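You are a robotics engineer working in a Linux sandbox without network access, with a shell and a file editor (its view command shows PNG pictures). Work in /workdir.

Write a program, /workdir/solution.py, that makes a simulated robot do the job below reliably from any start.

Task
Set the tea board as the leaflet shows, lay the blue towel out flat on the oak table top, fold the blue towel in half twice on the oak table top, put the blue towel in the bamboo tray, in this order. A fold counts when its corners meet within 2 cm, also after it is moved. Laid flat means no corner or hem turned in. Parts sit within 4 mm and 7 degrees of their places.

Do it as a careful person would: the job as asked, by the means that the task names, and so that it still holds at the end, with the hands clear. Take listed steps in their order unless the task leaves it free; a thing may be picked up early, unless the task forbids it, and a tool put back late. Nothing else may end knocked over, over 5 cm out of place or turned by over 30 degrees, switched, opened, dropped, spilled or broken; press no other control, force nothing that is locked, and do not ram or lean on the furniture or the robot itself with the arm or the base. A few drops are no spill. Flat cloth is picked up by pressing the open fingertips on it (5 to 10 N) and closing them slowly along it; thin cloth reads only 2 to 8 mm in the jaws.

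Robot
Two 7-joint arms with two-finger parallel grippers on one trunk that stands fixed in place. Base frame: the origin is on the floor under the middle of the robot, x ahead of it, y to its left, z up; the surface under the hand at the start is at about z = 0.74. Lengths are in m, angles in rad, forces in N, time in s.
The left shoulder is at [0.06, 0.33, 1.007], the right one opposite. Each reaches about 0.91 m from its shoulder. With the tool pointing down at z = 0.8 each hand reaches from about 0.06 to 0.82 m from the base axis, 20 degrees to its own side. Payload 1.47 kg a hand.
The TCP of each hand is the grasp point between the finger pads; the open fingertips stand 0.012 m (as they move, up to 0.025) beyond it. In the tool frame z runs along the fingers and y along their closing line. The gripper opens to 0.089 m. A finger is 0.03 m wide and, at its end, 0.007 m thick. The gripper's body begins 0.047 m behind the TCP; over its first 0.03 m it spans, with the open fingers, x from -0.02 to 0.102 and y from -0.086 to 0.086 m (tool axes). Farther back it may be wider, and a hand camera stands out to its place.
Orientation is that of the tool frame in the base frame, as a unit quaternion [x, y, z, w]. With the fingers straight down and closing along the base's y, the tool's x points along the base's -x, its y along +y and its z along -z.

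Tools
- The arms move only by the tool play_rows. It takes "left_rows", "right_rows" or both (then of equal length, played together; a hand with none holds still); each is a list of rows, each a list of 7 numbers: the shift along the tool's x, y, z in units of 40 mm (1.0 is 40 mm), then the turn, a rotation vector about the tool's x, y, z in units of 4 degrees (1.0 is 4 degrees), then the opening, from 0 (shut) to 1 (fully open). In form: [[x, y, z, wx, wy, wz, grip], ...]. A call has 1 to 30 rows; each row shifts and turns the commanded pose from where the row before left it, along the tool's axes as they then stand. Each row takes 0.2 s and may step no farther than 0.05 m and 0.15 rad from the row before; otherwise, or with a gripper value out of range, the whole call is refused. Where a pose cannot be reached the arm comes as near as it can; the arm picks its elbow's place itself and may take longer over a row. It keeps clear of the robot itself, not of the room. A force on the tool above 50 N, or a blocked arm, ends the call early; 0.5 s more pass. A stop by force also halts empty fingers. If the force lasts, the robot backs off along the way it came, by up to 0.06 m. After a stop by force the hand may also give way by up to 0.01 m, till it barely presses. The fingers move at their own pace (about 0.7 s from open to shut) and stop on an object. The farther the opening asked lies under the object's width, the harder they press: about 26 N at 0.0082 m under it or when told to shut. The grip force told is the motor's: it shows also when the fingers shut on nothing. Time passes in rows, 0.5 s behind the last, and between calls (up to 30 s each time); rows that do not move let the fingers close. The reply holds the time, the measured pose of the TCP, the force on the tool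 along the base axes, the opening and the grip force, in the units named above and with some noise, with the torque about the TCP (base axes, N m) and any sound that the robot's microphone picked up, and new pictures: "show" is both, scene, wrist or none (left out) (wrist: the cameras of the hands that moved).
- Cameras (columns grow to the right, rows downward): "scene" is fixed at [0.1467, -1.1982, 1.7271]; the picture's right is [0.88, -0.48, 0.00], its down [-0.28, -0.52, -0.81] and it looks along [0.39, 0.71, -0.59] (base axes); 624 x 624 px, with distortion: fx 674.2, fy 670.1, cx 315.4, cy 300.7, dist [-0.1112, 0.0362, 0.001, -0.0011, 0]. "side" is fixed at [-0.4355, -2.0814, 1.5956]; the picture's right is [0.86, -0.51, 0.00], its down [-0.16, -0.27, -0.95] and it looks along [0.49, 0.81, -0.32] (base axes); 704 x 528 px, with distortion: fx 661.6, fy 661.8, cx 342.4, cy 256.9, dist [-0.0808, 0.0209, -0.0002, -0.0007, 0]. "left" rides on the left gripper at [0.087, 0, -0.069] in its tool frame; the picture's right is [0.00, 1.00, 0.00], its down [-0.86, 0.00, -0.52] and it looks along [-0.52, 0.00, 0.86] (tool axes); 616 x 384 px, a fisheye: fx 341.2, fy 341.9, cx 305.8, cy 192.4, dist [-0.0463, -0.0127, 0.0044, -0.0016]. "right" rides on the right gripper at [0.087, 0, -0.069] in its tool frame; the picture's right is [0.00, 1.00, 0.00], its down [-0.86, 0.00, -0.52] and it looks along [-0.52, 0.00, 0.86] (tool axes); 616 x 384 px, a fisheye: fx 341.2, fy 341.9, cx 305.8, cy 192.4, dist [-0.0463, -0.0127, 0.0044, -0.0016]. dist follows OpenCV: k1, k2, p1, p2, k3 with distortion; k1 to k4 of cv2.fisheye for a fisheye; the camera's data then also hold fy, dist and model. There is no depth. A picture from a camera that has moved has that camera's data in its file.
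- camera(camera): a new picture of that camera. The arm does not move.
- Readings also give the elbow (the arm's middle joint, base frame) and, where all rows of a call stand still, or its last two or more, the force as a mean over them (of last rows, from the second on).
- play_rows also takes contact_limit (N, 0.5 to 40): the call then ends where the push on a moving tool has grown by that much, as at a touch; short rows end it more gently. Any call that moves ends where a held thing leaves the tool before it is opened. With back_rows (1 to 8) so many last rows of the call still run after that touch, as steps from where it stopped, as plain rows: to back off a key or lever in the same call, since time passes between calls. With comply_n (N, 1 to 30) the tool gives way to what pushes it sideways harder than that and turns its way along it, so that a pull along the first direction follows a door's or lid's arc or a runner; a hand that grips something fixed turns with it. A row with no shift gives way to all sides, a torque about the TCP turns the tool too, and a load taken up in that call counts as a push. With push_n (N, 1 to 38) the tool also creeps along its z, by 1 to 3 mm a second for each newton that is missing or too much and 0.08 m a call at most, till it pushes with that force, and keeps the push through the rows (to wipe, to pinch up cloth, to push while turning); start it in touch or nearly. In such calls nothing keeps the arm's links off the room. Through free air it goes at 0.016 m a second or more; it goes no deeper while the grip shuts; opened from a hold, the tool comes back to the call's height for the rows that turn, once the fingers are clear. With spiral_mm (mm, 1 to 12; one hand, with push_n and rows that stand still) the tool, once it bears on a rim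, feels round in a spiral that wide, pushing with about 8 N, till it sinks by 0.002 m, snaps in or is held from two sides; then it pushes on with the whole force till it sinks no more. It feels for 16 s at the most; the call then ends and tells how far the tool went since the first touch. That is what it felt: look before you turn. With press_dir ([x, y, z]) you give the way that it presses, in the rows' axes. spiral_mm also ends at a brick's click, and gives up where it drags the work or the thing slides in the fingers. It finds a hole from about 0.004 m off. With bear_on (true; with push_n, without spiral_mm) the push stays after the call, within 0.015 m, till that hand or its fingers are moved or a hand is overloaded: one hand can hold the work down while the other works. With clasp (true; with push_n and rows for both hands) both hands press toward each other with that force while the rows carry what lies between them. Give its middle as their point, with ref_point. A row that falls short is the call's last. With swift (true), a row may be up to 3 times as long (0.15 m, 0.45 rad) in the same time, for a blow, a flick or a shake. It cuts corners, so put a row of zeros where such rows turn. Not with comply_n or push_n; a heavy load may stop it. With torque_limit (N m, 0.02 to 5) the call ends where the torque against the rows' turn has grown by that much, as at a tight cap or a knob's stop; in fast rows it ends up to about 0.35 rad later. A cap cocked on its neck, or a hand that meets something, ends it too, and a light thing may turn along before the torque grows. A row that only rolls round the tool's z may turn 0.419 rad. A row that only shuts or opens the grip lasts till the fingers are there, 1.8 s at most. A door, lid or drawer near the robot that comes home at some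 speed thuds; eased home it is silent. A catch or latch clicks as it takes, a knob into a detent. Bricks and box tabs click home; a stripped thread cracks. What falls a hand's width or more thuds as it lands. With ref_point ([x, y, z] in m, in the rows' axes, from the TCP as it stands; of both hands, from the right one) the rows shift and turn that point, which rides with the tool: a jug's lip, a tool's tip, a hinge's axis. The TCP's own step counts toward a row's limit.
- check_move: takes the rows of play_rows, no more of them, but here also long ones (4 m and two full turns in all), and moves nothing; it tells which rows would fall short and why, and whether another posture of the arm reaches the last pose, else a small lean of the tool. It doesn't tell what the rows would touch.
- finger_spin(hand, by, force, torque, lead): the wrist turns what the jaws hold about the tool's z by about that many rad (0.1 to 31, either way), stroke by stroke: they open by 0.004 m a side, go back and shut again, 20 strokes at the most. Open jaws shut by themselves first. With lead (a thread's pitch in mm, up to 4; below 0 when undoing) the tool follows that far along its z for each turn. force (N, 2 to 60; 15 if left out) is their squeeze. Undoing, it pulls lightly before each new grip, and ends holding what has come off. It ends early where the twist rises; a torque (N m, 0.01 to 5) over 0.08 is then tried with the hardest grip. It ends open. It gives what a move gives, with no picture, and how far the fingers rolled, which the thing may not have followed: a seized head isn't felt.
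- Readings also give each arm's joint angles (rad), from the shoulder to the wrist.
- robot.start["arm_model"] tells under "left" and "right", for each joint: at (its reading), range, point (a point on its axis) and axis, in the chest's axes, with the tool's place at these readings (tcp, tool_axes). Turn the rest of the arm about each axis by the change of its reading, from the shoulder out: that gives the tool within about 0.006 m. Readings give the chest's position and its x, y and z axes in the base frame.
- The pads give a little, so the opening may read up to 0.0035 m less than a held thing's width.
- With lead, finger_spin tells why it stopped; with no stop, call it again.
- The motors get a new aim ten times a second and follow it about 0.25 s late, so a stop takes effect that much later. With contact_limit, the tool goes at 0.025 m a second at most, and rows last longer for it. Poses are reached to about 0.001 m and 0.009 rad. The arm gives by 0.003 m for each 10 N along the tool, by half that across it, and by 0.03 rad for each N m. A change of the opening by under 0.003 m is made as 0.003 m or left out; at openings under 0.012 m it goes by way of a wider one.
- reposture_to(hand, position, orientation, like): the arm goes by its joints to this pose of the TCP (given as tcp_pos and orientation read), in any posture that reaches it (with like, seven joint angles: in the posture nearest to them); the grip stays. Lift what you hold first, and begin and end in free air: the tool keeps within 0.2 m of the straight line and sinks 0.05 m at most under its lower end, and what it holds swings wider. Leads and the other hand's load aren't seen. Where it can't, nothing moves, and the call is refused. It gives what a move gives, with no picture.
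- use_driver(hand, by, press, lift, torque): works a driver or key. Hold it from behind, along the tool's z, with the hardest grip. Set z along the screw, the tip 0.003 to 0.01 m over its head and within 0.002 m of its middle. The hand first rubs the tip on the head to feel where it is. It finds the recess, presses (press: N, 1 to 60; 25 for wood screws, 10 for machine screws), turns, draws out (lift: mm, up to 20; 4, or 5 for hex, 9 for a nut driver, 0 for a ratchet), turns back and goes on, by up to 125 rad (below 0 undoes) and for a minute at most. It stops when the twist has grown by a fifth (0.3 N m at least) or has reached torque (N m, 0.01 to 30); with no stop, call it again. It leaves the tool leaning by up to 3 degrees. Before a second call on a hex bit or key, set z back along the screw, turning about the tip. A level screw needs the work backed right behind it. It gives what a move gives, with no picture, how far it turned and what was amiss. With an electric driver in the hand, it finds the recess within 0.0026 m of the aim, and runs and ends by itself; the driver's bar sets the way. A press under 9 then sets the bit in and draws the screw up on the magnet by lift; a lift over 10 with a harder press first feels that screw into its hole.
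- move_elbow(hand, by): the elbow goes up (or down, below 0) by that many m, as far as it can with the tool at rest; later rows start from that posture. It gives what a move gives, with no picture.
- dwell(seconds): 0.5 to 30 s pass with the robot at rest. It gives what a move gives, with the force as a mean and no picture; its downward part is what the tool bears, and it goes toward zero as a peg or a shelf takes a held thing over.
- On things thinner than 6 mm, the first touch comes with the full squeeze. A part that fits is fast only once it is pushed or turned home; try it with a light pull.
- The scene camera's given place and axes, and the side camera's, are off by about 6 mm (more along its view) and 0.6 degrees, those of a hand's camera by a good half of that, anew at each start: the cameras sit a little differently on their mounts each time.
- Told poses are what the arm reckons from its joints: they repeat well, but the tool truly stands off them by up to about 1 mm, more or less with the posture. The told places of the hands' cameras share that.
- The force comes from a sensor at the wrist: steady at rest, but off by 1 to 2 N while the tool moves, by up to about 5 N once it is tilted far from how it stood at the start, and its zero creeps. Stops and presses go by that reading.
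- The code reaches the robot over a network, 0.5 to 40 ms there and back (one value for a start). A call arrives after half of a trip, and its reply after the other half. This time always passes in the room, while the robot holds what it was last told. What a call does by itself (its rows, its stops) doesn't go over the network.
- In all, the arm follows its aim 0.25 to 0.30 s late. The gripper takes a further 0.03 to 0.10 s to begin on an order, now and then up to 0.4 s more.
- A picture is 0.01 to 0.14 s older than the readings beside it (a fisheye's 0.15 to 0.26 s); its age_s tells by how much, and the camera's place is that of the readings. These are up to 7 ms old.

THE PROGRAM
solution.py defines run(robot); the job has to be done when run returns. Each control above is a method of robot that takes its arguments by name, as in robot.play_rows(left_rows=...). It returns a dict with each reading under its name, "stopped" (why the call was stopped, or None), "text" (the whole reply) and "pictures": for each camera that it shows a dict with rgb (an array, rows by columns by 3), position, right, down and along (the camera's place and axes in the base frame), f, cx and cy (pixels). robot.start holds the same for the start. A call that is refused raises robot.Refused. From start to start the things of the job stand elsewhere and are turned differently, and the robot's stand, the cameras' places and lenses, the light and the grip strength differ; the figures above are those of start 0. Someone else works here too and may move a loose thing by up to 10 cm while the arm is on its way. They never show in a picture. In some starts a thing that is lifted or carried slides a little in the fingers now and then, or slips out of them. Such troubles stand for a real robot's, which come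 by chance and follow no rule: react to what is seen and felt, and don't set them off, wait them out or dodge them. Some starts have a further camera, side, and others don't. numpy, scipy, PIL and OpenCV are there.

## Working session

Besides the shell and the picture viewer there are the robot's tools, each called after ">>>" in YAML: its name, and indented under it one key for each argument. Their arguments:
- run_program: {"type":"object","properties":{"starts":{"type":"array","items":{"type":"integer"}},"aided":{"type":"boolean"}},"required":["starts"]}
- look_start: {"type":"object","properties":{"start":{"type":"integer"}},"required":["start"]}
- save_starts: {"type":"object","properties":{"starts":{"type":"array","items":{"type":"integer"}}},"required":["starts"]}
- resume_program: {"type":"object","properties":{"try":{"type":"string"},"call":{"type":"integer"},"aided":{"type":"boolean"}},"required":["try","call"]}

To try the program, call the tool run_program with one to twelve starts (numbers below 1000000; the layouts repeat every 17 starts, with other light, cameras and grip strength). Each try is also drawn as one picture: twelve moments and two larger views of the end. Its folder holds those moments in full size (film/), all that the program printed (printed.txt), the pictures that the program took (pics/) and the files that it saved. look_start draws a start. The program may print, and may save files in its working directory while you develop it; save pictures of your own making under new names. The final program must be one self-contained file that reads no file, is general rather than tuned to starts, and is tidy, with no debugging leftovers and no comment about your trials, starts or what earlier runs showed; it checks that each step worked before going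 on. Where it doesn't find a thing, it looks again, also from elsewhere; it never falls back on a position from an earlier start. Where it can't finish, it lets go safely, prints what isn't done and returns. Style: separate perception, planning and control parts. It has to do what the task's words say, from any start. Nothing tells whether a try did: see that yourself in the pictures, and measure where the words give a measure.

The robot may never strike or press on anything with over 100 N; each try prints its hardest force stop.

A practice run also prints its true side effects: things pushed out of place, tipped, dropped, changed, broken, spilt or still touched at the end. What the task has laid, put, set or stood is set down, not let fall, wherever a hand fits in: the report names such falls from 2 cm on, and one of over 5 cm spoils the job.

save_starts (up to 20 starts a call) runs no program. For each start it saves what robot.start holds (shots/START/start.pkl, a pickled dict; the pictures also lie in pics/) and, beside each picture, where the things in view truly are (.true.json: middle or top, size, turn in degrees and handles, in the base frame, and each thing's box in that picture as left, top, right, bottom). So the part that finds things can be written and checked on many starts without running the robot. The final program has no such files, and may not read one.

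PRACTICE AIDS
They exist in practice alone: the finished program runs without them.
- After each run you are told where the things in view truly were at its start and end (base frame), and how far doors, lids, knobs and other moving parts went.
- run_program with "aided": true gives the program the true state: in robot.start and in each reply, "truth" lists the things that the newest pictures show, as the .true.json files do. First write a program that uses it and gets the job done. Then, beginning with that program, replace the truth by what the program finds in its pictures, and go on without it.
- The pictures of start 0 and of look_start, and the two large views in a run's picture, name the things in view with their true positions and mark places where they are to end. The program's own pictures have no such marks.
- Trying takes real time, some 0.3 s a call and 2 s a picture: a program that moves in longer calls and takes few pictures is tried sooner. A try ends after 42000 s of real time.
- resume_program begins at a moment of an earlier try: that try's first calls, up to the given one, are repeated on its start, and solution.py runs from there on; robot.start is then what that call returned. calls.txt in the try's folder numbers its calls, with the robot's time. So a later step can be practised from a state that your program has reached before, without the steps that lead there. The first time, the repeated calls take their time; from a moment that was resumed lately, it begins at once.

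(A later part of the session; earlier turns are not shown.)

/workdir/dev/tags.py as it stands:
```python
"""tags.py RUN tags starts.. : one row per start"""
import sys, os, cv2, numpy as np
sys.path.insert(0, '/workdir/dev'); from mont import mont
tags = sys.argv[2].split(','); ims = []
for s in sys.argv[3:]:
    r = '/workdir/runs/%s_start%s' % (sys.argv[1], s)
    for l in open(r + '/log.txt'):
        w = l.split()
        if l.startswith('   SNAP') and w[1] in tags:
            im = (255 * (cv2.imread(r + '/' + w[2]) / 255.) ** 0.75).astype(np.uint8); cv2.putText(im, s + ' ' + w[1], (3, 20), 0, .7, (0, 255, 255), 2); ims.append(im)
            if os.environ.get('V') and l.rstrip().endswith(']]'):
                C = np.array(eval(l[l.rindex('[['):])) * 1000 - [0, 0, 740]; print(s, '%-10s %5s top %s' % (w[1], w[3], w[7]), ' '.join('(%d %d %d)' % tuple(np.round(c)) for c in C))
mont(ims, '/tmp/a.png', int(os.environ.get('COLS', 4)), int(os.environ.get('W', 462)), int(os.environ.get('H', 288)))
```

>>> run_program:
  starts: [2040,2058,2076,2094,2112,2130,2148,2166,2184,2202,2220,2238]
  aided: true

```text
start 2040: the program ran to its end; ended at 749 s after 368 calls; force stops 0; side effects: none; picture: runs/045_start2040/film.png
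truly, at the start (base frame, m): tea board middle [0.66, -0.407, 0.748], turned -89.0 degrees; clay teapot middle [0.502, -0.495, 0.772], turned 179.0 degrees; tea infuser middle [0.403, -0.421, 0.759], turned -100.0 degrees; teapot lid middle [0.495, -0.362, 0.756], turned -91.0 degrees; tea cup middle [0.496, -0.182, 0.76], turned 107.0 degrees; tea cup middle [0.408, -0.296, 0.76], turned 3.0 degrees; tea cup middle [0.609, -0.19, 0.76], turned 135.0 degrees; tea cup middle [0.499, -0.28, 0.76], turned -60.0 degrees; blue towel middle [0.584, -0.027, 0.759], its own corners [[0.627, 0.016, 0.748], [0.61, -0.097, 0.741], [0.575, -0.031, 0.787], [0.605, 0.104, 0.741]], 29% lying open; oak table top top [0.665, -0.09, 0.74], turned -90.0 degrees; cloth tray top [0.48, 0.26, 0.745], turned -90.0 degrees; bamboo tray middle [0.48, 0.26, 0.751], turned -90.0 degrees
truly, at the end (base frame, m): tea board middle [0.661, -0.407, 0.748], turned -89.0 degrees; clay teapot middle [0.661, -0.338, 0.784], turned -91.0 degrees; tea infuser middle [0.662, -0.339, 0.799], turned -96.0 degrees; teapot lid middle [0.662, -0.339, 0.827], turned -92.0 degrees; tea cup middle [0.625, -0.431, 0.772], turned 106.0 degrees; tea cup middle [0.625, -0.495, 0.772], turned 4.0 degrees; tea cup middle [0.697, -0.428, 0.772], turned 135.0 degrees; tea cup middle [0.699, -0.495, 0.772], turned -62.0 degrees; blue towel middle [0.706, -0.02, 0.747], its own corners [[0.563, 0.009, 0.744], [0.709, 0.145, 0.75], [0.597, -0.055, 0.745], [0.751, -0.203, 0.747]], 49% lying open; oak table top top [0.665, -0.09, 0.74], turned -90.0 degrees; cloth tray top [0.48, 0.26, 0.745], turned -90.0 degrees; tea set leaflet middle [0.87, -0.343, 0.873], turned -87.0 degrees; bamboo tray middle [0.48, 0.26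, 0.751], turned -90.0 degrees

start 2058: the program ran to its end; ended at 224 s after 138 calls; force stops 0; side effects: none; picture: runs/045_start2058/film.png
truly, at the start (base frame, m): tea board middle [0.586, -0.259, 0.748], turned -88.0 degrees; clay teapot middle [0.46, -0.466, 0.772], turned 97.0 degrees; tea infuser middle [0.346, -0.331, 0.759], turned -95.0 degrees; teapot lid middle [0.444, -0.339, 0.756], turned -156.0 degrees; tea cup middle [0.362, -0.011, 0.76], turned 138.0 degrees; tea cup middle [0.393, -0.112, 0.76], turned -116.0 degrees; tea cup middle [0.362, -0.211, 0.76], turned 48.0 degrees; tea cup middle [0.447, -0.191, 0.76], turned -73.0 degrees; blue towel middle [0.537, 0.049, 0.759], its own corners [[0.562, 0.103, 0.744], [0.569, -0.014, 0.741], [0.537, 0.038, 0.794], [0.508, 0.179, 0.741]], 26% lying open; oak table top top [0.615, -0.04, 0.74], turned -90.0 degrees; cloth tray top [0.43, 0.31, 0.745], turned -90.0 degrees; bamboo tray middle [0.43, 0.31, 0.751], turned -90.0 degrees; tea set leaflet middle [0.819, -0.229, 0.873], turned -91.0 degrees
truly, at the end (base frame, m): tea board middle [0.586, -0.259, 0.748], turned -88.0 degrees; clay teapot middle [0.584, -0.192, 0.784], turned -90.0 degrees; tea infuser middle [0.584, -0.193, 0.799], turned -92.0 degrees; teapot lid middle [0.584, -0.193, 0.827], turned -155.0 degrees; tea cup middle [0.362, -0.011, 0.76], turned 138.0 degrees; tea cup middle [0.393, -0.112, 0.76], turned -116.0 degrees; tea cup middle [0.362, -0.211, 0.76], turned 48.0 degrees; tea cup middle [0.447, -0.191, 0.76], turned -73.0 degrees; blue towel middle [0.537, 0.049, 0.759], its own corners [[0.562, 0.103, 0.744], [0.569, -0.014, 0.741], [0.537, 0.038, 0.794], [0.508, 0.179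, 0.741]], 26% lying open; oak table top top [0.615, -0.04, 0.74], turned -90.0 degrees; cloth tray top [0.43, 0.31, 0.745], turned -90.0 degrees; bamboo tray middle [0.43, 0.31, 0.751], turned -90.0 degrees; tea set leaflet middle [0.819, -0.229, 0.873], turned -91.0 degrees

start 2076: the program ran to its end; ended at 832 s after 436 calls; force stops 0; side effects: none; picture: runs/045_start2076/film.png
truly, at the start (base frame, m): tea board middle [0.482, -0.299, 0.748], turned -89.0 degrees; clay teapot middle [0.297, -0.469, 0.772], turned -54.0 degrees; tea infuser middle [0.273, -0.253, 0.759], turned -122.0 degrees; teapot lid middle [0.305, -0.344, 0.756], turned -88.0 degrees; tea cup middle [0.198, -0.107, 0.76], turned -62.0 degrees; tea cup middle [0.443, -0.119, 0.76], turned 63.0 degrees; tea cup middle [0.278, -0.062, 0.76], turned 103.0 degrees; tea cup middle [0.342, -0.154, 0.76], turned -90.0 degrees; blue towel middle [0.38, 0.051, 0.759], its own corners [[0.415, 0.106, 0.749], [0.419, -0.016, 0.741], [0.364, -0.002, 0.757], [0.368, 0.187, 0.741]], 29% lying open; oak table top top [0.515, -0.04, 0.74], turned -90.0 degrees; cloth tray top [0.33, 0.31, 0.745], turned -90.0 degrees; tea set leaflet middle [0.707, -0.315, 0.873], turned -94.0 degrees; bamboo tray middle [0.33, 0.31, 0.751], turned -90.0 degrees
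truly, at the end (base frame, m): tea board middle [0.482, -0.299, 0.748], turned -89.0 degrees; clay teapot middle [0.48, -0.231, 0.784], turned -89.0 degrees; tea infuser middle [0.48, -0.232, 0.799], turned -125.0 degrees; teapot lid middle [0.48, -0.231, 0.827], turned -88.0 degrees; tea cup middle [0.447, -0.322, 0.772], turned -91.0 degrees; tea cup middle [0.52, -0.385, 0.772], turned 62.0 degrees; tea cup middle [0.447, -0.388, 0.772], turned 103.0 degrees; tea cup middle [0.518, -0.319, 0.772], turned -91.0 degrees; blue towel middle [0.268, -0.007, 0.748], its own corners [[0.28, -0.164, 0.746], [0.264, 0.08, 0.741], [0.304, 0.068, 0.741], [0.278, -0.164, 0.745]], 28% lying open; oak table top top [0.515, -0.04, 0.74], turned -90.0 degrees; cloth tray top [0.33, 0.31, 0.745], turned -90.0 degrees; bamboo tray middle [0.33, 0.31, 0.751], turned -90.0 degrees

start 2094: the program ran to its end; ended at 753 s after 367 calls; force stops 0; side effects: none; picture: runs/045_start2094/film.png
truly, at the start (base frame, m): tea board middle [0.496, -0.085, 0.748], turned -96.0 degrees; clay teapot middle [0.285, -0.304, 0.772], turned 166.0 degrees; tea infuser middle [0.239, -0.102, 0.759], turned -87.0 degrees; teapot lid middle [0.353, -0.17, 0.756], turned -90.0 degrees; tea cup middle [0.267, 0.137, 0.76], turned 170.0 degrees; tea cup middle [0.346, 0.078, 0.76], turned -9.0 degrees; tea cup middle [0.355, -0.008, 0.76], turned -114.0 degrees; tea cup middle [0.318, -0.087, 0.76], turned 75.0 degrees; blue towel middle [0.343, 0.173, 0.758], its own corners [[0.382, 0.219, 0.743], [0.368, 0.099, 0.741], [0.351, 0.193, 0.782], [0.334, 0.307, 0.741]], 24% lying open; oak table top top [0.515, 0.11, 0.74], turned -90.0 degrees; cloth tray top [0.33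, 0.46, 0.745], turned -90.0 degrees; tea set leaflet middle [0.703, -0.134, 0.873], turned -90.0 degrees; bamboo tray middle [0.33, 0.46, 0.751], turned -90.0 degrees
truly, at the end (base frame, m): tea board middle [0.496, -0.085, 0.748], turned -96.0 degrees; clay teapot middle [0.503, -0.016, 0.784], turned -102.0 degrees; tea infuser middle [0.503, -0.017, 0.799], turned -84.0 degrees; teapot lid middle [0.503, -0.017, 0.827], turned -90.0 degrees; tea cup middle [0.451, -0.168, 0.772], turned 90.0 degrees; tea cup middle [0.458, -0.102, 0.772], turned 84.0 degrees; tea cup middle [0.529, -0.11, 0.772], turned -114.0 degrees; tea cup middle [0.524, -0.176, 0.772], turned 75.0 degrees; blue towel middle [0.486, 0.204, 0.743], its own corners [[0.347, 0.336, 0.741], [0.606, 0.341, 0.741], [0.611, 0.054, 0.749], [0.358, 0.076, 0.754]], 88% lying open; oak table top top [0.515, 0.11, 0.74], turned -90.0 degrees; cloth tray top [0.331, 0.464, 0.745], turned -90.0 degrees; tea set leaflet middle [0.708, -0.135, 0.873], turned -91.0 degrees; bamboo tray middle [0.331, 0.464, 0.751], turned -90.0 degrees

start 2112: the program ran to its end; ended at 801 s after 410 calls; force stops 0; side effects: none; picture: runs/045_start2112/film.png
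truly, at the start (base frame, m): tea board middle [0.55, -0.218, 0.748], turned -85.0 degrees; clay teapot middle [0.38, -0.404, 0.772], turned -16.0 degrees; tea infuser middle [0.306, -0.269, 0.759], turned -91.0 degrees; teapot lid middle [0.391, -0.273, 0.756], turned -101.0 degrees; tea cup middle [0.283, -0.054, 0.76], turned -82.0 degrees; tea cup middle [0.386, -0.04, 0.76], turned 117.0 degrees; tea cup middle [0.307, -0.181, 0.76], turned -143.0 degrees; tea cup middle [0.391, -0.184, 0.76], turned -125.0 degrees; blue towel middle [0.441, 0.11, 0.759], its own corners [[0.48, 0.161, 0.741], [0.463, 0.041, 0.741], [0.437, 0.128, 0.787], [0.421, 0.226, 0.741]], 26% lying open; oak table top top [0.565, 0.01, 0.74], turned -90.0 degrees; cloth tray top [0.38, 0.36, 0.745], turned -90.0 degrees; bamboo tray middle [0.38, 0.36, 0.751], turned -90.0 degrees; tea set leaflet middle [0.776, -0.229, 0.873], turned -88.0 degrees
truly, at the end (base frame, m): tea board middle [0.55, -0.218, 0.748], turned -85.0 degrees; clay teapot middle [0.543, -0.15, 0.784], turned -84.0 degrees; tea infuser middle [0.544, -0.15, 0.799], turned -95.0 degrees; teapot lid middle [0.544, -0.15, 0.827], turned -101.0 degrees; tea cup middle [0.517, -0.243, 0.772], turned -103.0 degrees; tea cup middle [0.589, -0.237, 0.772], turned 116.0 degrees; tea cup middle [0.522, -0.31, 0.772], turned -143.0 degrees; tea cup middle [0.594, -0.303, 0.772], turned -124.0 degrees; blue towel middle [0.4, 0.059, 0.745], its own corners [[0.335, -0.007, 0.741], [0.332, -0.008, 0.753], [0.33, -0.019, 0.748], [0.328, -0.005, 0.741]], 26% lying open; oak table top top [0.565, 0.01, 0.74], turned -90.0 degrees; cloth tray top [0.38, 0.36, 0.745], turned -90.0 degrees; bamboo tray middle [0.38, 0.36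, 0.751], turned -90.0 degrees

start 2130: the program ran to its end; ended at 825 s after 423 calls; force stops 0; side effects: none; picture: runs/045_start2130/film.png
truly, at the start (base frame, m): tea board middle [0.508, -0.208, 0.748], turned -89.0 degrees; clay teapot middle [0.331, -0.415, 0.772], turned -112.0 degrees; tea infuser middle [0.248, -0.252, 0.759], turned -52.0 degrees; teapot lid middle [0.305, -0.147, 0.756], turned 81.0 degrees; tea cup middle [0.213, -0.045, 0.76], turned 28.0 degrees; tea cup middle [0.328, -0.036, 0.76], turned -83.0 degrees; tea cup middle [0.35, -0.261, 0.76], turned -89.0 degrees; tea cup middle [0.427, -0.02, 0.76], turned -134.0 degrees; blue towel middle [0.429, 0.145, 0.757], its own corners [[0.466, 0.195, 0.745], [0.459, 0.072, 0.741], [0.281, 0.133, 0.741], [0.445, 0.275, 0.741]], 34% lying open; oak table top top [0.515, 0.06, 0.74], turned -90.0 degrees; cloth tray top [0.33, 0.41, 0.745], turned -90.0 degrees; tea set leaflet middle [0.714, -0.14, 0.873], turned -89.0 degrees; bamboo tray middle [0.33, 0.41, 0.751], turned -90.0 degrees
truly, at the end (base frame, m): tea board middle [0.508, -0.208, 0.748], turned -89.0 degrees; clay teapot middle [0.507, -0.141, 0.784], turned -88.0 degrees; tea infuser middle [0.508, -0.14, 0.799], turned -53.0 degrees; teapot lid middle [0.508, -0.14, 0.827], turned 81.0 degrees; tea cup middle [0.473, -0.232, 0.772], turned -1.0 degrees; tea cup middle [0.473, -0.297, 0.772], turned -83.0 degrees; tea cup middle [0.546, -0.296, 0.772], turned -89.0 degrees; tea cup middle [0.545, -0.23, 0.772], turned -134.0 degrees; blue towel middle [0.362, 0.11, 0.745], its own corners [[0.292, 0.048, 0.741], [0.307, 0.059, 0.757], [0.294, 0.031, 0.747], [0.288, 0.051, 0.744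]], 26% lying open; oak table top top [0.515, 0.06, 0.74], turned -90.0 degrees; cloth tray top [0.33, 0.411, 0.745], turned -90.0 degrees; bamboo tray middle [0.33, 0.411, 0.751], turned -90.0 degrees; tea set leaflet middle [0.714, -0.14, 0.873], turned -89.0 degrees

start 2148: the program ran to its end; ended at 782 s after 404 calls; force stops 0; side effects: none; picture: runs/045_start2148/film.png
truly, at the start (base frame, m): tea board middle [0.535, -0.269, 0.748], turned 91.0 degrees; clay teapot middle [0.315, -0.418, 0.772], turned -168.0 degrees; tea infuser middle [0.376, -0.283, 0.759], turned 47.0 degrees; teapot lid middle [0.391, -0.182, 0.756], turned -98.0 degrees; tea cup middle [0.277, -0.049, 0.76], turned -72.0 degrees; tea cup middle [0.38, -0.037, 0.76], turned -3.0 degrees; tea cup middle [0.302, -0.176, 0.76], turned 57.0 degrees; tea cup middle [0.517, -0.053, 0.76], turned 80.0 degrees; blue towel middle [0.374, 0.089, 0.758], its own corners [[0.405, 0.137, 0.741], [0.406, 0.011, 0.741], [0.419, 0.077, 0.781], [0.359, 0.21, 0.741]], 24% lying open; oak table top top [0.565, 0.01, 0.74], turned -90.0 degrees; cloth tray top [0.38, 0.36, 0.745], turned -90.0 degrees; bamboo tray middle [0.38, 0.36, 0.751], turned -90.0 degrees; tea set leaflet middle [0.766, -0.218, 0.873], turned -88.0 degrees
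truly, at the end (base frame, m): tea board middle [0.534, -0.269, 0.748], turned 91.0 degrees; clay teapot middle [0.537, -0.337, 0.784], turned 92.0 degrees; tea infuser middle [0.538, -0.337, 0.799], turned 48.0 degrees; teapot lid middle [0.538, -0.337, 0.827], turned -98.0 degrees; tea cup middle [0.496, -0.181, 0.772], turned -72.0 degrees; tea cup middle [0.568, -0.18, 0.772], turned -3.0 degrees; tea cup middle [0.498, -0.249, 0.772], turned 57.0 degrees; tea cup middle [0.569, -0.246, 0.772], turned 79.0 degrees; blue towel middle [0.543, 0.058, 0.743], its own corners [[0.693, 0.197, 0.748], [0.662, -0.071, 0.742], [0.398, -0.088, 0.741], [0.421, 0.195, 0.741]], 95% lying open; oak table top top [0.565, 0.01, 0.74], turned -90.0 degrees; cloth tray top [0.38, 0.36, 0.745], turned -90.0 degrees; tea set leaflet middle [0.766, -0.218, 0.873], turned -88.0 degrees

start 2166: the program ran to its end; ended at 806 s after 414 calls; force stops 0; side effects: none; picture: runs/045_start2166/film.png
truly, at the start (base frame, m): tea board middle [0.548, -0.185, 0.748], turned 84.0 degrees; clay teapot middle [0.433, -0.428, 0.772], turned -95.0 degrees; tea infuser middle [0.282, -0.295, 0.759], turned -90.0 degrees; teapot lid middle [0.404, -0.273, 0.756], turned -83.0 degrees; tea cup middle [0.297, -0.121, 0.76], turned 78.0 degrees; tea cup middle [0.393, -0.166, 0.76], turned -152.0 degrees; tea cup middle [0.397, -0.062, 0.76], turned 172.0 degrees; tea cup middle [0.299, -0.034, 0.76], turned -117.0 degrees; blue towel middle [0.482, 0.111, 0.76], its own corners [[0.505, 0.163, 0.748], [0.51, 0.045, 0.741], [0.487, 0.119, 0.788], [0.483, 0.235, 0.741]], 24% lying open; oak table top top [0.565, 0.01, 0.74], turned -90.0 degrees; cloth tray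 top [0.38, 0.36, 0.745], turned -90.0 degrees; bamboo tray middle [0.38, 0.36, 0.751], turned -90.0 degrees; tea set leaflet middle [0.766, -0.234, 0.873], turned -90.0 degrees
truly, at the end (base frame, m): tea board middle [0.548, -0.185, 0.748], turned 84.0 degrees; clay teapot middle [0.54, -0.252, 0.784], turned 85.0 degrees; tea infuser middle [0.54, -0.252, 0.799], turned -87.0 degrees; teapot lid middle [0.539, -0.252, 0.827], turned -83.0 degrees; tea cup middle [0.522, -0.094, 0.772], turned 80.0 degrees; tea cup middle [0.587, -0.167, 0.772], turned -152.0 degrees; tea cup middle [0.594, -0.101, 0.772], turned 172.0 degrees; tea cup middle [0.515, -0.159, 0.772], turned -117.0 degrees; blue towel middle [0.392, 0.084, 0.744], its own corners [[0.52, -0.051, 0.742], [0.26, -0.05, 0.743], [0.265, 0.228, 0.741], [0.538, 0.224, 0.741]], 86% lying open; oak table top top [0.565, 0.01, 0.74], turned -90.0 degrees; cloth tray top [0.38, 0.365, 0.745], turned -91.0 degrees; bamboo tray middle [0.38, 0.365, 0.751], turned -91.0 degrees

start 2184: the program ran to its end; ended at 727 s after 341 calls; force stops 0; side effects: none; picture: runs/045_start2184/film.png
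truly, at the start (base frame, m): tea board middle [0.548, -0.4, 0.748], turned 90.0 degrees; clay teapot middle [0.337, -0.476, 0.772], turned -87.0 degrees; tea infuser middle [0.294, -0.276, 0.759], turned -92.0 degrees; teapot lid middle [0.437, -0.595, 0.756], turned 72.0 degrees; tea cup middle [0.452, -0.138, 0.76], turned -83.0 degrees; tea cup middle [0.377, -0.126, 0.76], turned -66.0 degrees; tea cup middle [0.299, -0.184, 0.76], turned 99.0 degrees; tea cup middle [0.402, -0.312, 0.76], turned 42.0 degrees; blue towel middle [0.433, 0.002, 0.76], its own corners [[0.466, 0.054, 0.746], [0.467, -0.063, 0.741], [0.454, -0.002, 0.799], [0.426, 0.123, 0.742]], 24% lying open; oak table top top [0.565, -0.09, 0.74], turned -90.0 degrees; cloth tray top [0.38, 0.26, 0.745], turned -90.0 degrees; bamboo tray middle [0.38, 0.26, 0.751], turned -90.0 degrees; tea set leaflet middle [0.748, -0.289, 0.873], turned -91.0 degrees
truly, at the end (base frame, m): tea board middle [0.548, -0.4, 0.748], turned 90.0 degrees; clay teapot middle [0.548, -0.468, 0.784], turned 89.0 degrees; tea infuser middle [0.549, -0.468, 0.799], turned -95.0 degrees; teapot lid middle [0.549, -0.469, 0.827], turned 72.0 degrees; tea cup middle [0.584, -0.312, 0.772], turned -73.0 degrees; tea cup middle [0.512, -0.377, 0.772], turned -66.0 degrees; tea cup middle [0.511, -0.311, 0.772], turned 98.0 degrees; tea cup middle [0.583, -0.378, 0.772], turned 42.0 degrees; blue towel middle [0.401, -0.039, 0.743], its own corners [[0.267, 0.084, 0.759], [0.27, -0.179, 0.75], [0.549, -0.182, 0.753], [0.542, 0.09, 0.762]], 91% lying open; oak table top top [0.565, -0.09, 0.74], turned -90.0 degrees; cloth tray top [0.38, 0.26, 0.745], turned -90.0 degrees; bamboo tray middle [0.38, 0.26, 0.751],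 turned -90.0 degrees

start 2202: the program ran to its end; ended at 823 s after 428 calls; force stops 0; side effects: none; picture: runs/045_start2202/film.png
truly, at the start (base frame, m): tea board middle [0.527, -0.21, 0.748], turned 91.0 degrees; clay teapot middle [0.302, -0.382, 0.772], turned -122.0 degrees; tea infuser middle [0.276, -0.227, 0.759], turned -69.0 degrees; teapot lid middle [0.371, -0.246, 0.756], turned 93.0 degrees; tea cup middle [0.48, 0.006, 0.76], turned 49.0 degrees; tea cup middle [0.397, -0.083, 0.76], turned -171.0 degrees; tea cup middle [0.317, 0.069, 0.76], turned -101.0 degrees; tea cup middle [0.318, -0.096, 0.76], turned 136.0 degrees; blue towel middle [0.421, 0.157, 0.758], its own corners [[0.467, 0.205, 0.741], [0.452, 0.084, 0.741], [0.404, 0.15, 0.781], [0.41, 0.29, 0.741]], 28% lying open; oak table top top [0.565, 0.06, 0.74], turned -90.0 degrees; cloth tray top [0.38, 0.41, 0.745], turned -90.0 degrees; tea set leaflet middle [0.743, -0.181, 0.873], turned -93.0 degrees; bamboo tray middle [0.38, 0.41, 0.751], turned -90.0 degrees
truly, at the end (base frame, m): tea board middle [0.527, -0.21, 0.748], turned 91.0 degrees; clay teapot middle [0.529, -0.278, 0.784], turned 91.0 degrees; tea infuser middle [0.528, -0.278, 0.799], turned -65.0 degrees; teapot lid middle [0.529, -0.278, 0.827], turned 93.0 degrees; tea cup middle [0.562, -0.121, 0.772], turned 48.0 degrees; tea cup middle [0.562, -0.186, 0.772], turned -171.0 degrees; tea cup middle [0.49, -0.122, 0.772], turned -102.0 degrees; tea cup middle [0.491, -0.187, 0.772], turned 137.0 degrees; blue towel middle [0.384, 0.103, 0.743], its own corners [[0.503, -0.065, 0.741], [0.232, -0.011, 0.739], [0.27, 0.273, 0.741], [0.51, 0.2, 0.741]], 94% lying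 open; oak table top top [0.565, 0.06, 0.74], turned -90.0 degrees; cloth tray top [0.381, 0.416, 0.745], turned -91.0 degrees; bamboo tray middle [0.381, 0.416, 0.751], turned -91.0 degrees

start 2220: the program ran to its end; ended at 872 s after 431 calls; force stops 0; side effects: none; picture: runs/045_start2220/film.png
truly, at the start (base frame, m): tea board middle [0.555, -0.304, 0.748], turned -86.0 degrees; clay teapot middle [0.37, -0.434, 0.772], turned 88.0 degrees; tea infuser middle [0.328, -0.306, 0.759], turned -113.0 degrees; teapot lid middle [0.319, 0.04, 0.756], turned 77.0 degrees; tea cup middle [0.302, -0.123, 0.76], turned -64.0 degrees; tea cup middle [0.528, -0.071, 0.76], turned 135.0 degrees; tea cup middle [0.282, -0.202, 0.76], turned -83.0 degrees; tea cup middle [0.388, -0.216, 0.76], turned -105.0 degrees; blue towel middle [0.456, 0.087, 0.758], its own corners [[0.495, 0.136, 0.748], [0.493, 0.02, 0.741], [0.335, 0.015, 0.751], [0.443, 0.21, 0.741]], 34% lying open; oak table top top [0.565, 0.01, 0.74], turned -90.0 degrees; cloth tray top [0.38, 0.36, 0.745], turned -90.0 degrees; bamboo tray middle [0.38, 0.36, 0.751], turned -90.0 degrees; tea set leaflet middle [0.765, -0.234, 0.873], turned -92.0 degrees
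truly, at the end (base frame, m): tea board middle [0.555, -0.304, 0.748], turned -86.0 degrees; clay teapot middle [0.55, -0.236, 0.784], turned -85.0 degrees; tea infuser middle [0.549, -0.237, 0.799], turned -116.0 degrees; teapot lid middle [0.549, -0.236, 0.827], turned 65.0 degrees; tea cup middle [0.522, -0.329, 0.772], turned -74.0 degrees; tea cup middle [0.593, -0.323, 0.772], turned 135.0 degrees; tea cup middle [0.524, -0.394, 0.772], turned -84.0 degrees; tea cup middle [0.597, -0.39, 0.772], turned -101.0 degrees; blue towel middle [0.355, 0.009, 0.746], its own corners [[0.226, -0.011, 0.746], [0.487, -0.089, 0.763], [0.275, -0.104, 0.743], [0.294, 0.156, 0.741]], 50% lying open; oak table top top [0.565, 0.01, 0.74], turned -90.0 degrees; cloth tray top [0.38, 0.36, 0.745], turned -90.0 degrees; bamboo tray middle [0.38, 0.36, 0.751], turned -90.0 degrees

start 2238: the program ran to its end; ended at 684 s after 339 calls; force stops 0; side effects: none; picture: runs/045_start2238/film.png
truly, at the start (base frame, m): tea board middle [0.5, -0.287, 0.748], turned 97.0 degrees; clay teapot middle [0.281, -0.516, 0.772], turned 70.0 degrees; tea infuser middle [0.239, -0.334, 0.759], turned 85.0 degrees; teapot lid middle [0.354, -0.351, 0.756], turned -90.0 degrees; tea cup middle [0.261, -0.15, 0.76], turned 12.0 degrees; tea cup middle [0.337, -0.133, 0.76], turned -168.0 degrees; tea cup middle [0.262, -0.248, 0.76], turned -119.0 degrees; tea cup middle [0.34, -0.213, 0.76], turned -102.0 degrees; blue towel middle [0.436, 0.038, 0.759], its own corners [[0.464, 0.083, 0.744], [0.454, -0.038, 0.741], [0.412, 0.01, 0.745], [0.437, 0.153, 0.741]], 26% lying open; oak table top top [0.515, -0.04, 0.74], turned -90.0 degrees; cloth tray top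 [0.33, 0.31, 0.745], turned -90.0 degrees; bamboo tray middle [0.33, 0.31, 0.751], turned -90.0 degrees; tea set leaflet middle [0.715, -0.278, 0.873], turned -90.0 degrees
truly, at the end (base frame, m): tea board middle [0.5, -0.287, 0.748], turned 97.0 degrees; clay teapot middle [0.508, -0.354, 0.784], turned 97.0 degrees; tea infuser middle [0.508, -0.355, 0.799], turned 82.0 degrees; teapot lid middle [0.508, -0.355, 0.827], turned -90.0 degrees; tea cup middle [0.453, -0.203, 0.772], turned 12.0 degrees; tea cup middle [0.524, -0.194, 0.772], turned -168.0 degrees; tea cup middle [0.461, -0.269, 0.772], turned -119.0 degrees; tea cup middle [0.532, -0.26, 0.772], turned -104.0 degrees; blue towel middle [0.483, 0.037, 0.743], its own corners [[0.619, -0.109, 0.747], [0.625, 0.175, 0.741], [0.335, 0.185, 0.741], [0.355, -0.105, 0.753]], 95% lying open; oak table top top [0.515, -0.04, 0.74], turned -90.0 degrees; cloth tray top [0.33, 0.31, 0.745], turned -90.0 degrees; bamboo tray middle [0.33, 0.31, 0.751], turned -90.0 degrees
```

```bash
cd /workdir; for r in runs/045_*; do echo "== $r"; grep -h "^RESULT\|^FOLD\|^STOW\|^VARI\|^FAIL\|^DONE\|Error" $r/log.txt | sed 's/open 0.*//' | cut -c1-170 | tr '\n' ';'; echo; done
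```

```text
== runs/045_start2040
RESULT pot 1.3 z0.752 t0 yaw-2 | ser 2.2 z0.780 t0 | lid 2.2 z0.811 t0 | cup 0.9 z0.752 t0 | cup 2.0 z0.752 t0 | cup 1.2 z0.752 t0 | cup 0.4 z0.752 t0 real 779.6530139446;FOLD1 True 15.3 call 208 misfit 7.8 ;VARIANT 1;FOLD2 True 22.2 call 223 misfit 7.7 ;STOWED False 35.9 call 257 misfit 13.6 ;FAILED Unfinished('time');
== runs/045_start2058
FAILED Unfinished('the lid is not in its place');
== runs/045_start2076
RESULT pot 0.9 z0.752 t0 yaw0 | ser 1.7 z0.780 t0 | lid 0.9 z0.811 t0 | cup 1.0 z0.752 t0 | cup 2.4 z0.752 t0 | cup 0.6 z0.752 t0 | cup 2.0 z0.752 t0 real 627.47083520889;FOLD1 False 14.0 call 244 misfit 13.1 ;VARIANT 1;FOLD2 False 31.3 call 261 misfit 12.2 ;STOWED True 16.3 call 297 misfit 6.6 ;DONE real 3270.1728024482727;FOLD1 True 7.7 call 391 misfit 7.3 ;VARIANT 0;FOLD2 False 253.7 call 402 misfit 124.7 ;FAILED Unfinished('time');
== runs/045_start2094
RESULT pot 0.9 z0.752 t0 yaw-6 | ser 0.2 z0.780 t0 | lid 0.2 z0.811 t0 | cup 1.8 z0.752 t0 | cup 1.7 z0.752 t0 | cup 1.5 z0.752 t0 | cup 1.7 z0.752 t0 real 655.2829799652;FOLD1 True 9.2 call 176 misfit 8.6 ;VARIANT 0;FOLD2 True 19.3 call 191 misfit 3.2 ;STOWED True 14.5 call 227 misfit 2.6 ;DONE real 2589.3166329860687;FAILED Unfinished('time');
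== runs/045_start2112
RESULT pot 1.1 z0.752 t0 yaw0 | ser 0.2 z0.780 t0 | lid 0.2 z0.811 t0 | cup 1.4 z0.752 t0 | cup 0.8 z0.752 t0 | cup 0.5 z0.752 t0 | cup 0.5 z0.752 t0 real 575.25420331954;FOLD1 True 11.7 call 206 misfit 8.6 ;VARIANT 1;FOLD2 True 12.2 call 234 misfit 2.5 ;STOWED True 9.1 call 270 misfit 3.9 ;DONE real 3184.867263317108;FOLD1 True 9.0 call 374 misfit 6.5 ;VARIANT 0;FOLD2 True 16.2 call 389 misfit 4.9 ;FAILED Unfinished('time');
== runs/045_start2130
RESULT pot 1.5 z0.752 t0 yaw0 | ser 1.3 z0.780 t0 | lid 1.3 z0.811 t0 | cup 1.3 z0.752 t0 | cup 0.6 z0.752 t0 | cup 0.4 z0.752 t0 | cup 0.3 z0.752 t0 real 715.44491672515;FOLD1 True 7.3 call 193 misfit 8.6 ;VARIANT 0;FOLD2 True 23.5 call 208 misfit 7.1 ;STOWED True 13.2 call 243 misfit 6.5 ;DONE real 2724.5412950515747;FOLD1 True 29.4 call 386 misfit 10.9 ;VARIANT 1;FOLD2 True 32.4 call 402 misfit 2.3 ;FAILED Unfinished('time');
== runs/045_start2148
RESULT pot 1.9 z0.752 t0 yaw0 | ser 2.8 z0.780 t0 | lid 2.8 z0.811 t0 | cup 0.4 z0.752 t0 | cup 1.0 z0.752 t0 | cup 2.0 z0.752 t0 | cup 1.0 z0.752 t0 real 591.36624288558;FOLD1 True 8.6 call 271 misfit 5.2 ;VARIANT 1;FOLD2 False 289.4 call 307 misfit 143.2 ;FAILED Unfinished('time');
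== runs/045_start2166
RESULT pot 1.4 z0.752 t0 yaw0 | ser 1.4 z0.780 t0 | lid 2.2 z0.811 t0 | cup 1.6 z0.752 t0 | cup 0.7 z0.752 t0 | cup 0.9 z0.752 t0 | cup 0.9 z0.752 t0 real 682.92085790634;FOLD1 True 7.8 call 213 misfit 6.6 ;VARIANT 0;FOLD2 False 265.8 call 236 misfit 129.9 ;FOLD1 False 3.7 call 364 misfit 16.8 ;VARIANT 1;FOLD2 False 276.0 call 364 misfit 141.9 ;FAILED Unfinished('time');
== runs/045_start2184
RESULT pot 0.5 z0.752 t0 yaw0 | ser 1.1 z0.780 t0 | lid 1.1 z0.811 t0 | cup 1.1 z0.752 t0 | cup 0.6 z0.752 t0 | cup 0.6 z0.752 t0 | cup 1.5 z0.752 t0 real 735.69722175598;FAILED Unfinished('time');
== runs/045_start2202
RESULT pot 0.9 z0.752 t0 yaw0 | ser 0.5 z0.780 t0 | lid 0.9 z0.811 t0 | cup 0.6 z0.752 t0 | cup 1.3 z0.752 t0 | cup 1.0 z0.752 t0 | cup 1.4 z0.752 t0 real 656.97818827629;FOLD1 True 11.5 call 210 misfit 11.2 ;VARIANT 0;FOLD2 True 20.6 call 225 misfit 3.3 ;STOWED True 17.2 call 262 misfit 4.4 ;DONE real 2805.0852332115173;FOLD1 True 16.0 call 351 misfit 8.0 ;VARIANT 1;FOLD2 False 272.7 call 375 misfit 150.4 ;FAILED Unfinished('time');
== runs/045_start2220
RESULT pot 0.4 z0.752 t0 yaw0 | ser 1.8 z0.780 t0 | lid 1.3 z0.811 t0 | cup 1.7 z0.752 t0 | cup 0.9 z0.752 t0 | cup 1.6 z0.752 t0 | cup 0.6 z0.752 t0 real 955.93426752090;FAILED Unfinished('time');
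== runs/045_start2238
RESULT pot 1.0 z0.752 t0 yaw0 | ser 0.3 z0.780 t0 | lid 0.3 z0.811 t0 | cup 0.1 z0.752 t0 | cup 1.3 z0.752 t0 | cup 0.2 z0.752 t0 | cup 1.4 z0.752 t0 real 645.88945126533;FAILED Unfinished('time');
```

```bash
cd /workdir; for r in runs/045_*; do grep -h "^VARI\|come_to\|  scoop\|arc5\|arc6\|turn_over T\|turn_over F\|^FOLD2\| nip \|^STOW" $r/log.txt | sed 's/Flip(foot.*far=\(.....\)[0-9]*, over=np.float64(\(......\).*last_lean=\(...\).*/far \1 over \2 lean \3/; s/open 0.[0-9]* top/top/; s/ d01.*d13 [0-9]*//' | cut -c1-190 | sed "s/^/${r: -4} /"; done | head -130
```

```text
2040 VARIANT 1
2040     come_to_scoop True far 0.268 over 0.0197 lean 0.4
2040     scoop True {'left': 0.0024} call 214
2040     arc5 [ 0.5   -0.066  0.809] top 0.825  [[0.437, -0.113, 0.742], [0.429, -0.1, 0.742], [0.438, -0.063, 0.825], [0.437, -0.059, 0.816]]
2040     arc6 [ 0.499 -0.104  0.76 ] top 0.772  [[0.437, -0.115, 0.741], [0.431, -0.111, 0.747], [0.436, -0.114, 0.772], [0.435, -0.105, 0.763]]
2040     turn_over True top 0.765  [[0.437, -0.115, 0.741], [0.43, -0.111, 0.745], [0.437, -0.118, 0.765], [0.436, -0.105, 0.759]]
2040 FOLD2 True 22.2 call 223 misfit 7.7 top 0.760  [[0.438, -0.116, 0.741], [0.43, -0.111, 0.741], [0.437, -0.12, 0.76], [0.436, -0.106, 0.758]]
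2040     nip True {'left': 0.0067} call 250
2040 STOWED False 35.9 call 257 misfit 13.6 top 0.765  [[0.406, 0.173, 0.746], [0.402, 0.176, 0.746], [0.411, 0.189, 0.761], [0.408, 0.206, 0.76]]
2076 VARIANT 1
2076     come_to_scoop True far 0.266 over 0.0244 lean 0.7
2076     scoop True {'left': 0.0027} call 251
2076     arc5 [ 0.35  -0.012  0.811] top 0.826  [[0.277, -0.057, 0.742], [0.278, -0.051, 0.743], [0.283, -0.005, 0.824], [0.286, -0.005, 0.817]]
2076     arc6 [ 0.349 -0.049  0.759] top 0.777  [[0.277, -0.057, 0.741], [0.278, -0.052, 0.742], [0.287, -0.075, 0.767], [0.284, -0.063, 0.759]]
2076     turn_over True top 0.772  [[0.277, -0.057, 0.741], [0.276, -0.053, 0.741], [0.286, -0.077, 0.762], [0.284, -0.064, 0.756]]
2076 FOLD2 False 31.3 call 261 misfit 12.2 top 0.761  [[0.277, -0.057, 0.741], [0.274, -0.053, 0.741], [0.283, -0.08, 0.754], [0.282, -0.065, 0.754]]
2076     nip True {'left': 0.0045} call 290
2076 STOWED True 16.3 call 297 misfit 6.6 top 0.766  [[0.254, 0.243, 0.747], [0.253, 0.245, 0.747], [0.257, 0.232, 0.756], [0.255, 0.244, 0.757]]
2076 VARIANT 0
2076     come_to_scoop True far 0.264 over 0.0246 lean 0.7
2076     scoop False {'left': 0.0} call 397
2076 FOLD2 False 253.7 call 402 misfit 124.7 top 0.776  [[0.27, -0.05, 0.746], [0.279, 0.176, 0.752], [0.277, 0.195, 0.774], [0.273, -0.057, 0.745]]
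2094 VARIANT 0
2094     come_to_scoop True far 0.267 over 0.0216 lean 0.5
2094     scoop True {'left': 0.0029} call 182
2094     arc5 [0.365 0.132 0.81 ] top 0.821  [[0.301, 0.148, 0.821], [0.3, 0.096, 0.742], [0.292, 0.093, 0.741], [0.299, 0.131, 0.816]]
2094     arc6 [0.364 0.104 0.777] top 0.787  [[0.297, 0.103, 0.786], [0.3, 0.096, 0.741], [0.292, 0.093, 0.741], [0.299, 0.093, 0.776]]
2094     turn_over True top 0.769  [[0.297, 0.09, 0.767], [0.3, 0.096, 0.741], [0.291, 0.092, 0.741], [0.297, 0.087, 0.76]]
2094 FOLD2 True 19.3 call 191 misfit 3.2 top 0.759  [[0.298, 0.087, 0.758], [0.3, 0.096, 0.741], [0.291, 0.093, 0.741], [0.297, 0.086, 0.755]]
2094     nip True {'left': 0.0048} call 220
2094 STOWED True 14.5 call 227 misfit 2.6 top 0.761  [[0.266, 0.387, 0.76], [0.269, 0.389, 0.746], [0.263, 0.385, 0.747], [0.266, 0.384, 0.759]]
2112 VARIANT 1
2112     come_to_scoop True far 0.265 over 0.0203 lean 0.7
2112     scoop False {'left': 0.002} call 212
2112     come_to_scoop True far 0.264 over 0.0219 lean 0.7
2112     scoop True {'left': 0.0029} call 224
2112     arc5 [0.398 0.037 0.809] top 0.819  [[0.334, 0.056, 0.818], [0.33, -0.002, 0.742], [0.325, -0.004, 0.744], [0.328, 0.034, 0.811]]
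2112     arc6 [0.398 0.001 0.759] top 0.769  [[0.331, -0.003, 0.769], [0.33, -0.003, 0.742], [0.325, -0.005, 0.744], [0.329, -0.005, 0.76]]
2112     turn_over True top 0.766  [[0.33, -0.006, 0.763], [0.33, -0.002, 0.742], [0.325, -0.004, 0.744], [0.329, -0.006, 0.754]]
2112 FOLD2 True 12.2 call 234 misfit 2.5 top 0.758  [[0.33, -0.01, 0.751], [0.33, -0.003, 0.741], [0.325, -0.005, 0.743], [0.328, -0.007, 0.743]]
2112     nip True {'left': 0.0053} call 263
2112 STOWED True 9.1 call 270 misfit 3.9 top 0.761  [[0.311, 0.285, 0.754], [0.314, 0.288, 0.746], [0.31, 0.286, 0.748], [0.312, 0.285, 0.749]]
2112 VARIANT 0
2112     come_to_scoop True far 0.264 over 0.0249 lean 0.7
2112     scoop True {'left': 0.0029} call 380
2112     arc5 [0.401 0.04  0.81 ] top 0.828  [[0.335, -0.007, 0.741], [0.334, 0.046, 0.822], [0.333, 0.037, 0.828], [0.328, -0.004, 0.741]]
2112     arc6 [0.401 0.012 0.777] top 0.792  [[0.335, -0.007, 0.741], [0.334, 0.005, 0.785], [0.334, -0.005, 0.787], [0.329, -0.005, 0.741]]
2112     turn_over True top 0.771  [[0.335, -0.007, 0.741], [0.336, -0.001, 0.771], [0.335, -0.017, 0.764], [0.329, -0.006, 0.741]]
2112 FOLD2 True 16.2 call 389 misfit 4.9 top 0.764  [[0.335, -0.007, 0.741], [0.332, -0.008, 0.755], [0.33, -0.019, 0.749], [0.328, -0.005, 0.741]]
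2130 VARIANT 0
2130     come_to_scoop True far 0.267 over 0.0214 lean 0.7
2130     scoop True {'left': 0.0028} call 199
2130     arc5 [0.367 0.084 0.81 ] top 0.825  [[0.296, 0.042, 0.741], [0.294, 0.049, 0.742], [0.306, 0.09, 0.825], [0.299, 0.091, 0.823]]
2130     arc6 [0.366 0.057 0.777] top 0.789  [[0.296, 0.042, 0.742], [0.294, 0.048, 0.742], [0.301, 0.046, 0.789], [0.296, 0.049, 0.785]]
2130     turn_over True top 0.771  [[0.296, 0.042, 0.741], [0.294, 0.048, 0.742], [0.3, 0.032, 0.766], [0.296, 0.038, 0.762]]
2130 FOLD2 True 23.5 call 208 misfit 7.1 top 0.761  [[0.296, 0.042, 0.741], [0.294, 0.048, 0.742], [0.297, 0.028, 0.754], [0.292, 0.037, 0.754]]
2130     nip True {'left': 0.0045} call 236
2130 STOWED True 13.2 call 243 misfit 6.5 top 0.767  [[0.255, 0.339, 0.746], [0.254, 0.342, 0.747], [0.256, 0.335, 0.758], [0.254, 0.344, 0.758]]
2130 VARIANT 1
2130     come_to_scoop True far 0.266 over 0.0218 lean 0.7
2130     scoop True {'left': 0.0028} call 392
2130     arc5 [0.363 0.086 0.809] top 0.818  [[0.291, 0.048, 0.741], [0.31, 0.101, 0.8], [0.297, 0.086, 0.818], [0.291, 0.052, 0.755]]
2130     arc6 [0.363 0.052 0.759] top 0.770  [[0.293, 0.048, 0.741], [0.308, 0.065, 0.764], [0.298, 0.04, 0.77], [0.291, 0.051, 0.752]]
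2130     turn_over True top 0.768  [[0.293, 0.048, 0.741], [0.309, 0.064, 0.765], [0.3, 0.036, 0.764], [0.291, 0.052, 0.752]]
2130 FOLD2 True 32.4 call 402 misfit 2.3 top 0.762  [[0.293, 0.048, 0.741], [0.307, 0.059, 0.76], [0.296, 0.031, 0.748], [0.288, 0.052, 0.746]]
2148 VARIANT 1
2148     come_to_scoop True far 0.267 over 0.0174 lean 0.7
2148     scoop False {'left': 0.0021} call 277
2148     come_to_scoop True far 0.264 over 0.0175 lean 0.7
2148     scoop False {'left': 0.0021} call 289
2148     come_to_scoop True far 0.262 over 0.0188 lean 0.7
2148     scoop False {'left': 0.0021} call 301
2148 FOLD2 False 289.4 call 307 misfit 143.2 top 0.767  [[0.328, 0.281, 0.751], [0.329, 0.003, 0.743], [0.324, -0.001, 0.742], [0.331, 0.288, 0.756]]
2166 VARIANT 0
2166     come_to_scoop True far 0.267 over 0.0211 lean 0.7
2166     scoop False {'left': 0.002} call 219
2166     come_to_scoop True far 0.263 over 0.0199 lean 0.7
2166     scoop False {'left': 0.0} call 231
2166 FOLD2 False 265.8 call 236 misfit 129.9 top 0.773  [[0.322, -0.003, 0.747], [0.332, 0.258, 0.772], [0.33, 0.261, 0.772], [0.326, -0.003, 0.741]]
2166 VARIANT 1
2166 FOLD2 False 276.0 call 364 misfit 141.9 top 0.777  [[0.323, -0.008, 0.743], [0.331, 0.264, 0.776], [0.329, 0.266, 0.776], [0.326, -0.007, 0.741]]
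2202 VARIANT 0
2202     come_to_scoop True far 0.266 over 0.0219 lean 0.7
2202     scoop True {'left': 0.0029} call 216
2202     arc5 [0.393 0.086 0.81 ] top 0.823  [[0.329, 0.092, 0.814], [0.327, 0.053, 0.746], [0.32, 0.045, 0.744], [0.324, 0.068, 0.807]]
2202     arc6 [0.391 0.058 0.776] top 0.786  [[0.325, 0.054, 0.777], [0.327, 0.053, 0.747], [0.319, 0.045, 0.746], [0.321, 0.043, 0.769]]
2202     turn_over True top 0.768  [[0.325, 0.044, 0.754], [0.325, 0.05, 0.743], [0.318, 0.045, 0.743], [0.321, 0.039, 0.751]]
2202 FOLD2 True 20.6 call 225 misfit 3.3 top 0.759  [[0.328, 0.045, 0.759], [0.325, 0.05, 0.742], [0.318, 0.045, 0.741], [0.32, 0.039, 0.751]]
2202     nip True {'left': 0.0047} call 255
2202 STOWED True 17.2 call 262 misfit 4.4 top 0.763  [[0.317, 0.342, 0.763], [0.316, 0.341, 0.747], [0.311, 0.336, 0.748], [0.312, 0.333, 0.755]]
2202 VARIANT 1
2202     come_to_scoop True far 0.268 over 0.0224 lean 0.7
2202     scoop False {'left': 0.0022} call 357
2202     come_to_scoop True far 0.260 over 0.0210 lean 0.7
2202     scoop False {'left': 0.0011} call 369
2202 FOLD2 False 272.7 call 375 misfit 150.4 top 0.785  [[0.323, 0.053, 0.757], [0.336, 0.318, 0.781], [0.331, 0.32, 0.785], [0.323, 0.051, 0.741]]
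```

```bash
cd /workdir; V=1 COLS=5 W=380 H=237 python3 dev/tags.py 045 2scoop 2040 2076 2094 2112 2130 2148 2166 2202; grep -h "^FOLD1" runs/045_*/log.txt | sed 's/open.*d13 [0-9]*//' | cut -c1-200
```

```text
2040 2scoop     0.0024 top 0.782 (437 -113 1) (429 -100 1) (435 177 37) (433 170 31)
2076 2scoop     0.0027 top 0.792 (277 -56 2) (277 -52 3) (280 214 50) (292 206 47)
2076 2scoop       0.0 top 0.776 (270 -50 6) (279 176 12) (277 195 34) (273 -57 5)
2094 2scoop     0.0029 top 0.781 (303 377 30) (300 96 2) (292 93 1) (302 376 35)
2112 2scoop     0.002 top 0.780 (336 272 36) (330 -3 2) (325 -4 4) (333 262 40)
2112 2scoop     0.0029 top 0.780 (337 275 36) (330 -2 2) (325 -4 4) (334 269 38)
2112 2scoop     0.0029 top 0.784 (335 -7 1) (335 279 30) (332 284 36) (328 -4 1)
2130 2scoop     0.0028 top 0.788 (296 42 1) (294 49 1) (306 328 40) (301 325 38)
2130 2scoop     0.0028 top 0.785 (291 48 1) (313 313 23) (301 319 45) (291 52 16)
2148 2scoop     0.0021 top 0.780 (333 270 32) (330 -3 2) (323 -8 2) (330 266 39)
2148 2scoop     0.0021 top 0.782 (331 278 25) (330 -1 3) (324 -5 2) (333 273 40)
2148 2scoop     0.0021 top 0.781 (332 281 22) (330 0 3) (324 -4 2) (334 279 36)
2166 2scoop     0.002 top 0.783 (321 -6 7) (338 266 40) (334 271 37) (326 -6 1)
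2166 2scoop       0.0 top 0.773 (322 -3 7) (332 258 32) (330 261 32) (326 -3 1)
2202 2scoop     0.0029 top 0.783 (332 324 30) (327 53 6) (319 45 4) (327 326 37)
2202 2scoop     0.0022 top 0.780 (325 46 16) (332 319 35) (330 325 39) (325 44 1)
2202 2scoop     0.0011 top 0.784 (323 53 17) (337 310 42) (332 310 44) (323 51 1)
FOLD1 True 15.3 call 208 misfit 7.8  [[0.437, -0.113, 0.741], [0.429, -0.1, 0.741], [0.428, 0.176, 0.775], [0.431, 0.17, 0.772]]
FOLD1 False 14.0 call 244 misfit 13.1  [[0.277, -0.056, 0.742], [0.277, -0.052, 0.743], [0.28, 0.218, 0.79], [0.292, 0.211, 0.788]]
FOLD1 True 7.7 call 391 misfit 7.3  [[0.27, -0.05, 0.746], [0.276, 0.227, 0.776], [0.274, 0.228, 0.775], [0.273, -0.057, 0.745]]
FOLD1 True 9.2 call 176 misfit 8.6  [[0.299, 0.378, 0.761], [0.3, 0.096, 0.742], [0.292, 0.093, 0.741], [0.297, 0.378, 0.77]]
FOLD1 True 11.7 call 206 misfit 8.6  [[0.331, 0.281, 0.761], [0.33, -0.003, 0.742], [0.325, -0.004, 0.744], [0.326, 0.274, 0.769]]
FOLD1 True 9.0 call 374 misfit 6.5  [[0.335, -0.007, 0.741], [0.331, 0.278, 0.759], [0.328, 0.284, 0.765], [0.328, -0.004, 0.741]]
FOLD1 True 7.3 call 193 misfit 8.6  [[0.296, 0.042, 0.741], [0.294, 0.049, 0.741], [0.302, 0.332, 0.769], [0.298, 0.329, 0.767]]
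FOLD1 True 29.4 call 386 misfit 10.9  [[0.291, 0.048, 0.741], [0.311, 0.312, 0.763], [0.298, 0.325, 0.786], [0.291, 0.052, 0.756]]
FOLD1 True 8.6 call 271 misfit 5.2  [[0.326, 0.279, 0.758], [0.33, -0.003, 0.742], [0.323, -0.008, 0.742], [0.326, 0.279, 0.765]]
FOLD1 True 7.8 call 213 misfit 6.6  [[0.321, -0.006, 0.747], [0.332, 0.276, 0.773], [0.328, 0.28, 0.768], [0.326, -0.006, 0.741]]
FOLD1 False 3.7 call 364 misfit 16.8  [[0.323, -0.008, 0.743], [0.331, 0.264, 0.776], [0.329, 0.266, 0.776], [0.326, -0.007, 0.741]]
FOLD1 True 11.5 call 210 misfit 11.2  [[0.331, 0.328, 0.76], [0.327, 0.053, 0.746], [0.319, 0.045, 0.744], [0.324, 0.332, 0.764]]
FOLD1 True 16.0 call 351 misfit 8.0  [[0.325, 0.046, 0.757], [0.324, 0.322, 0.77], [0.326, 0.33, 0.774], [0.325, 0.045, 0.741]]
```

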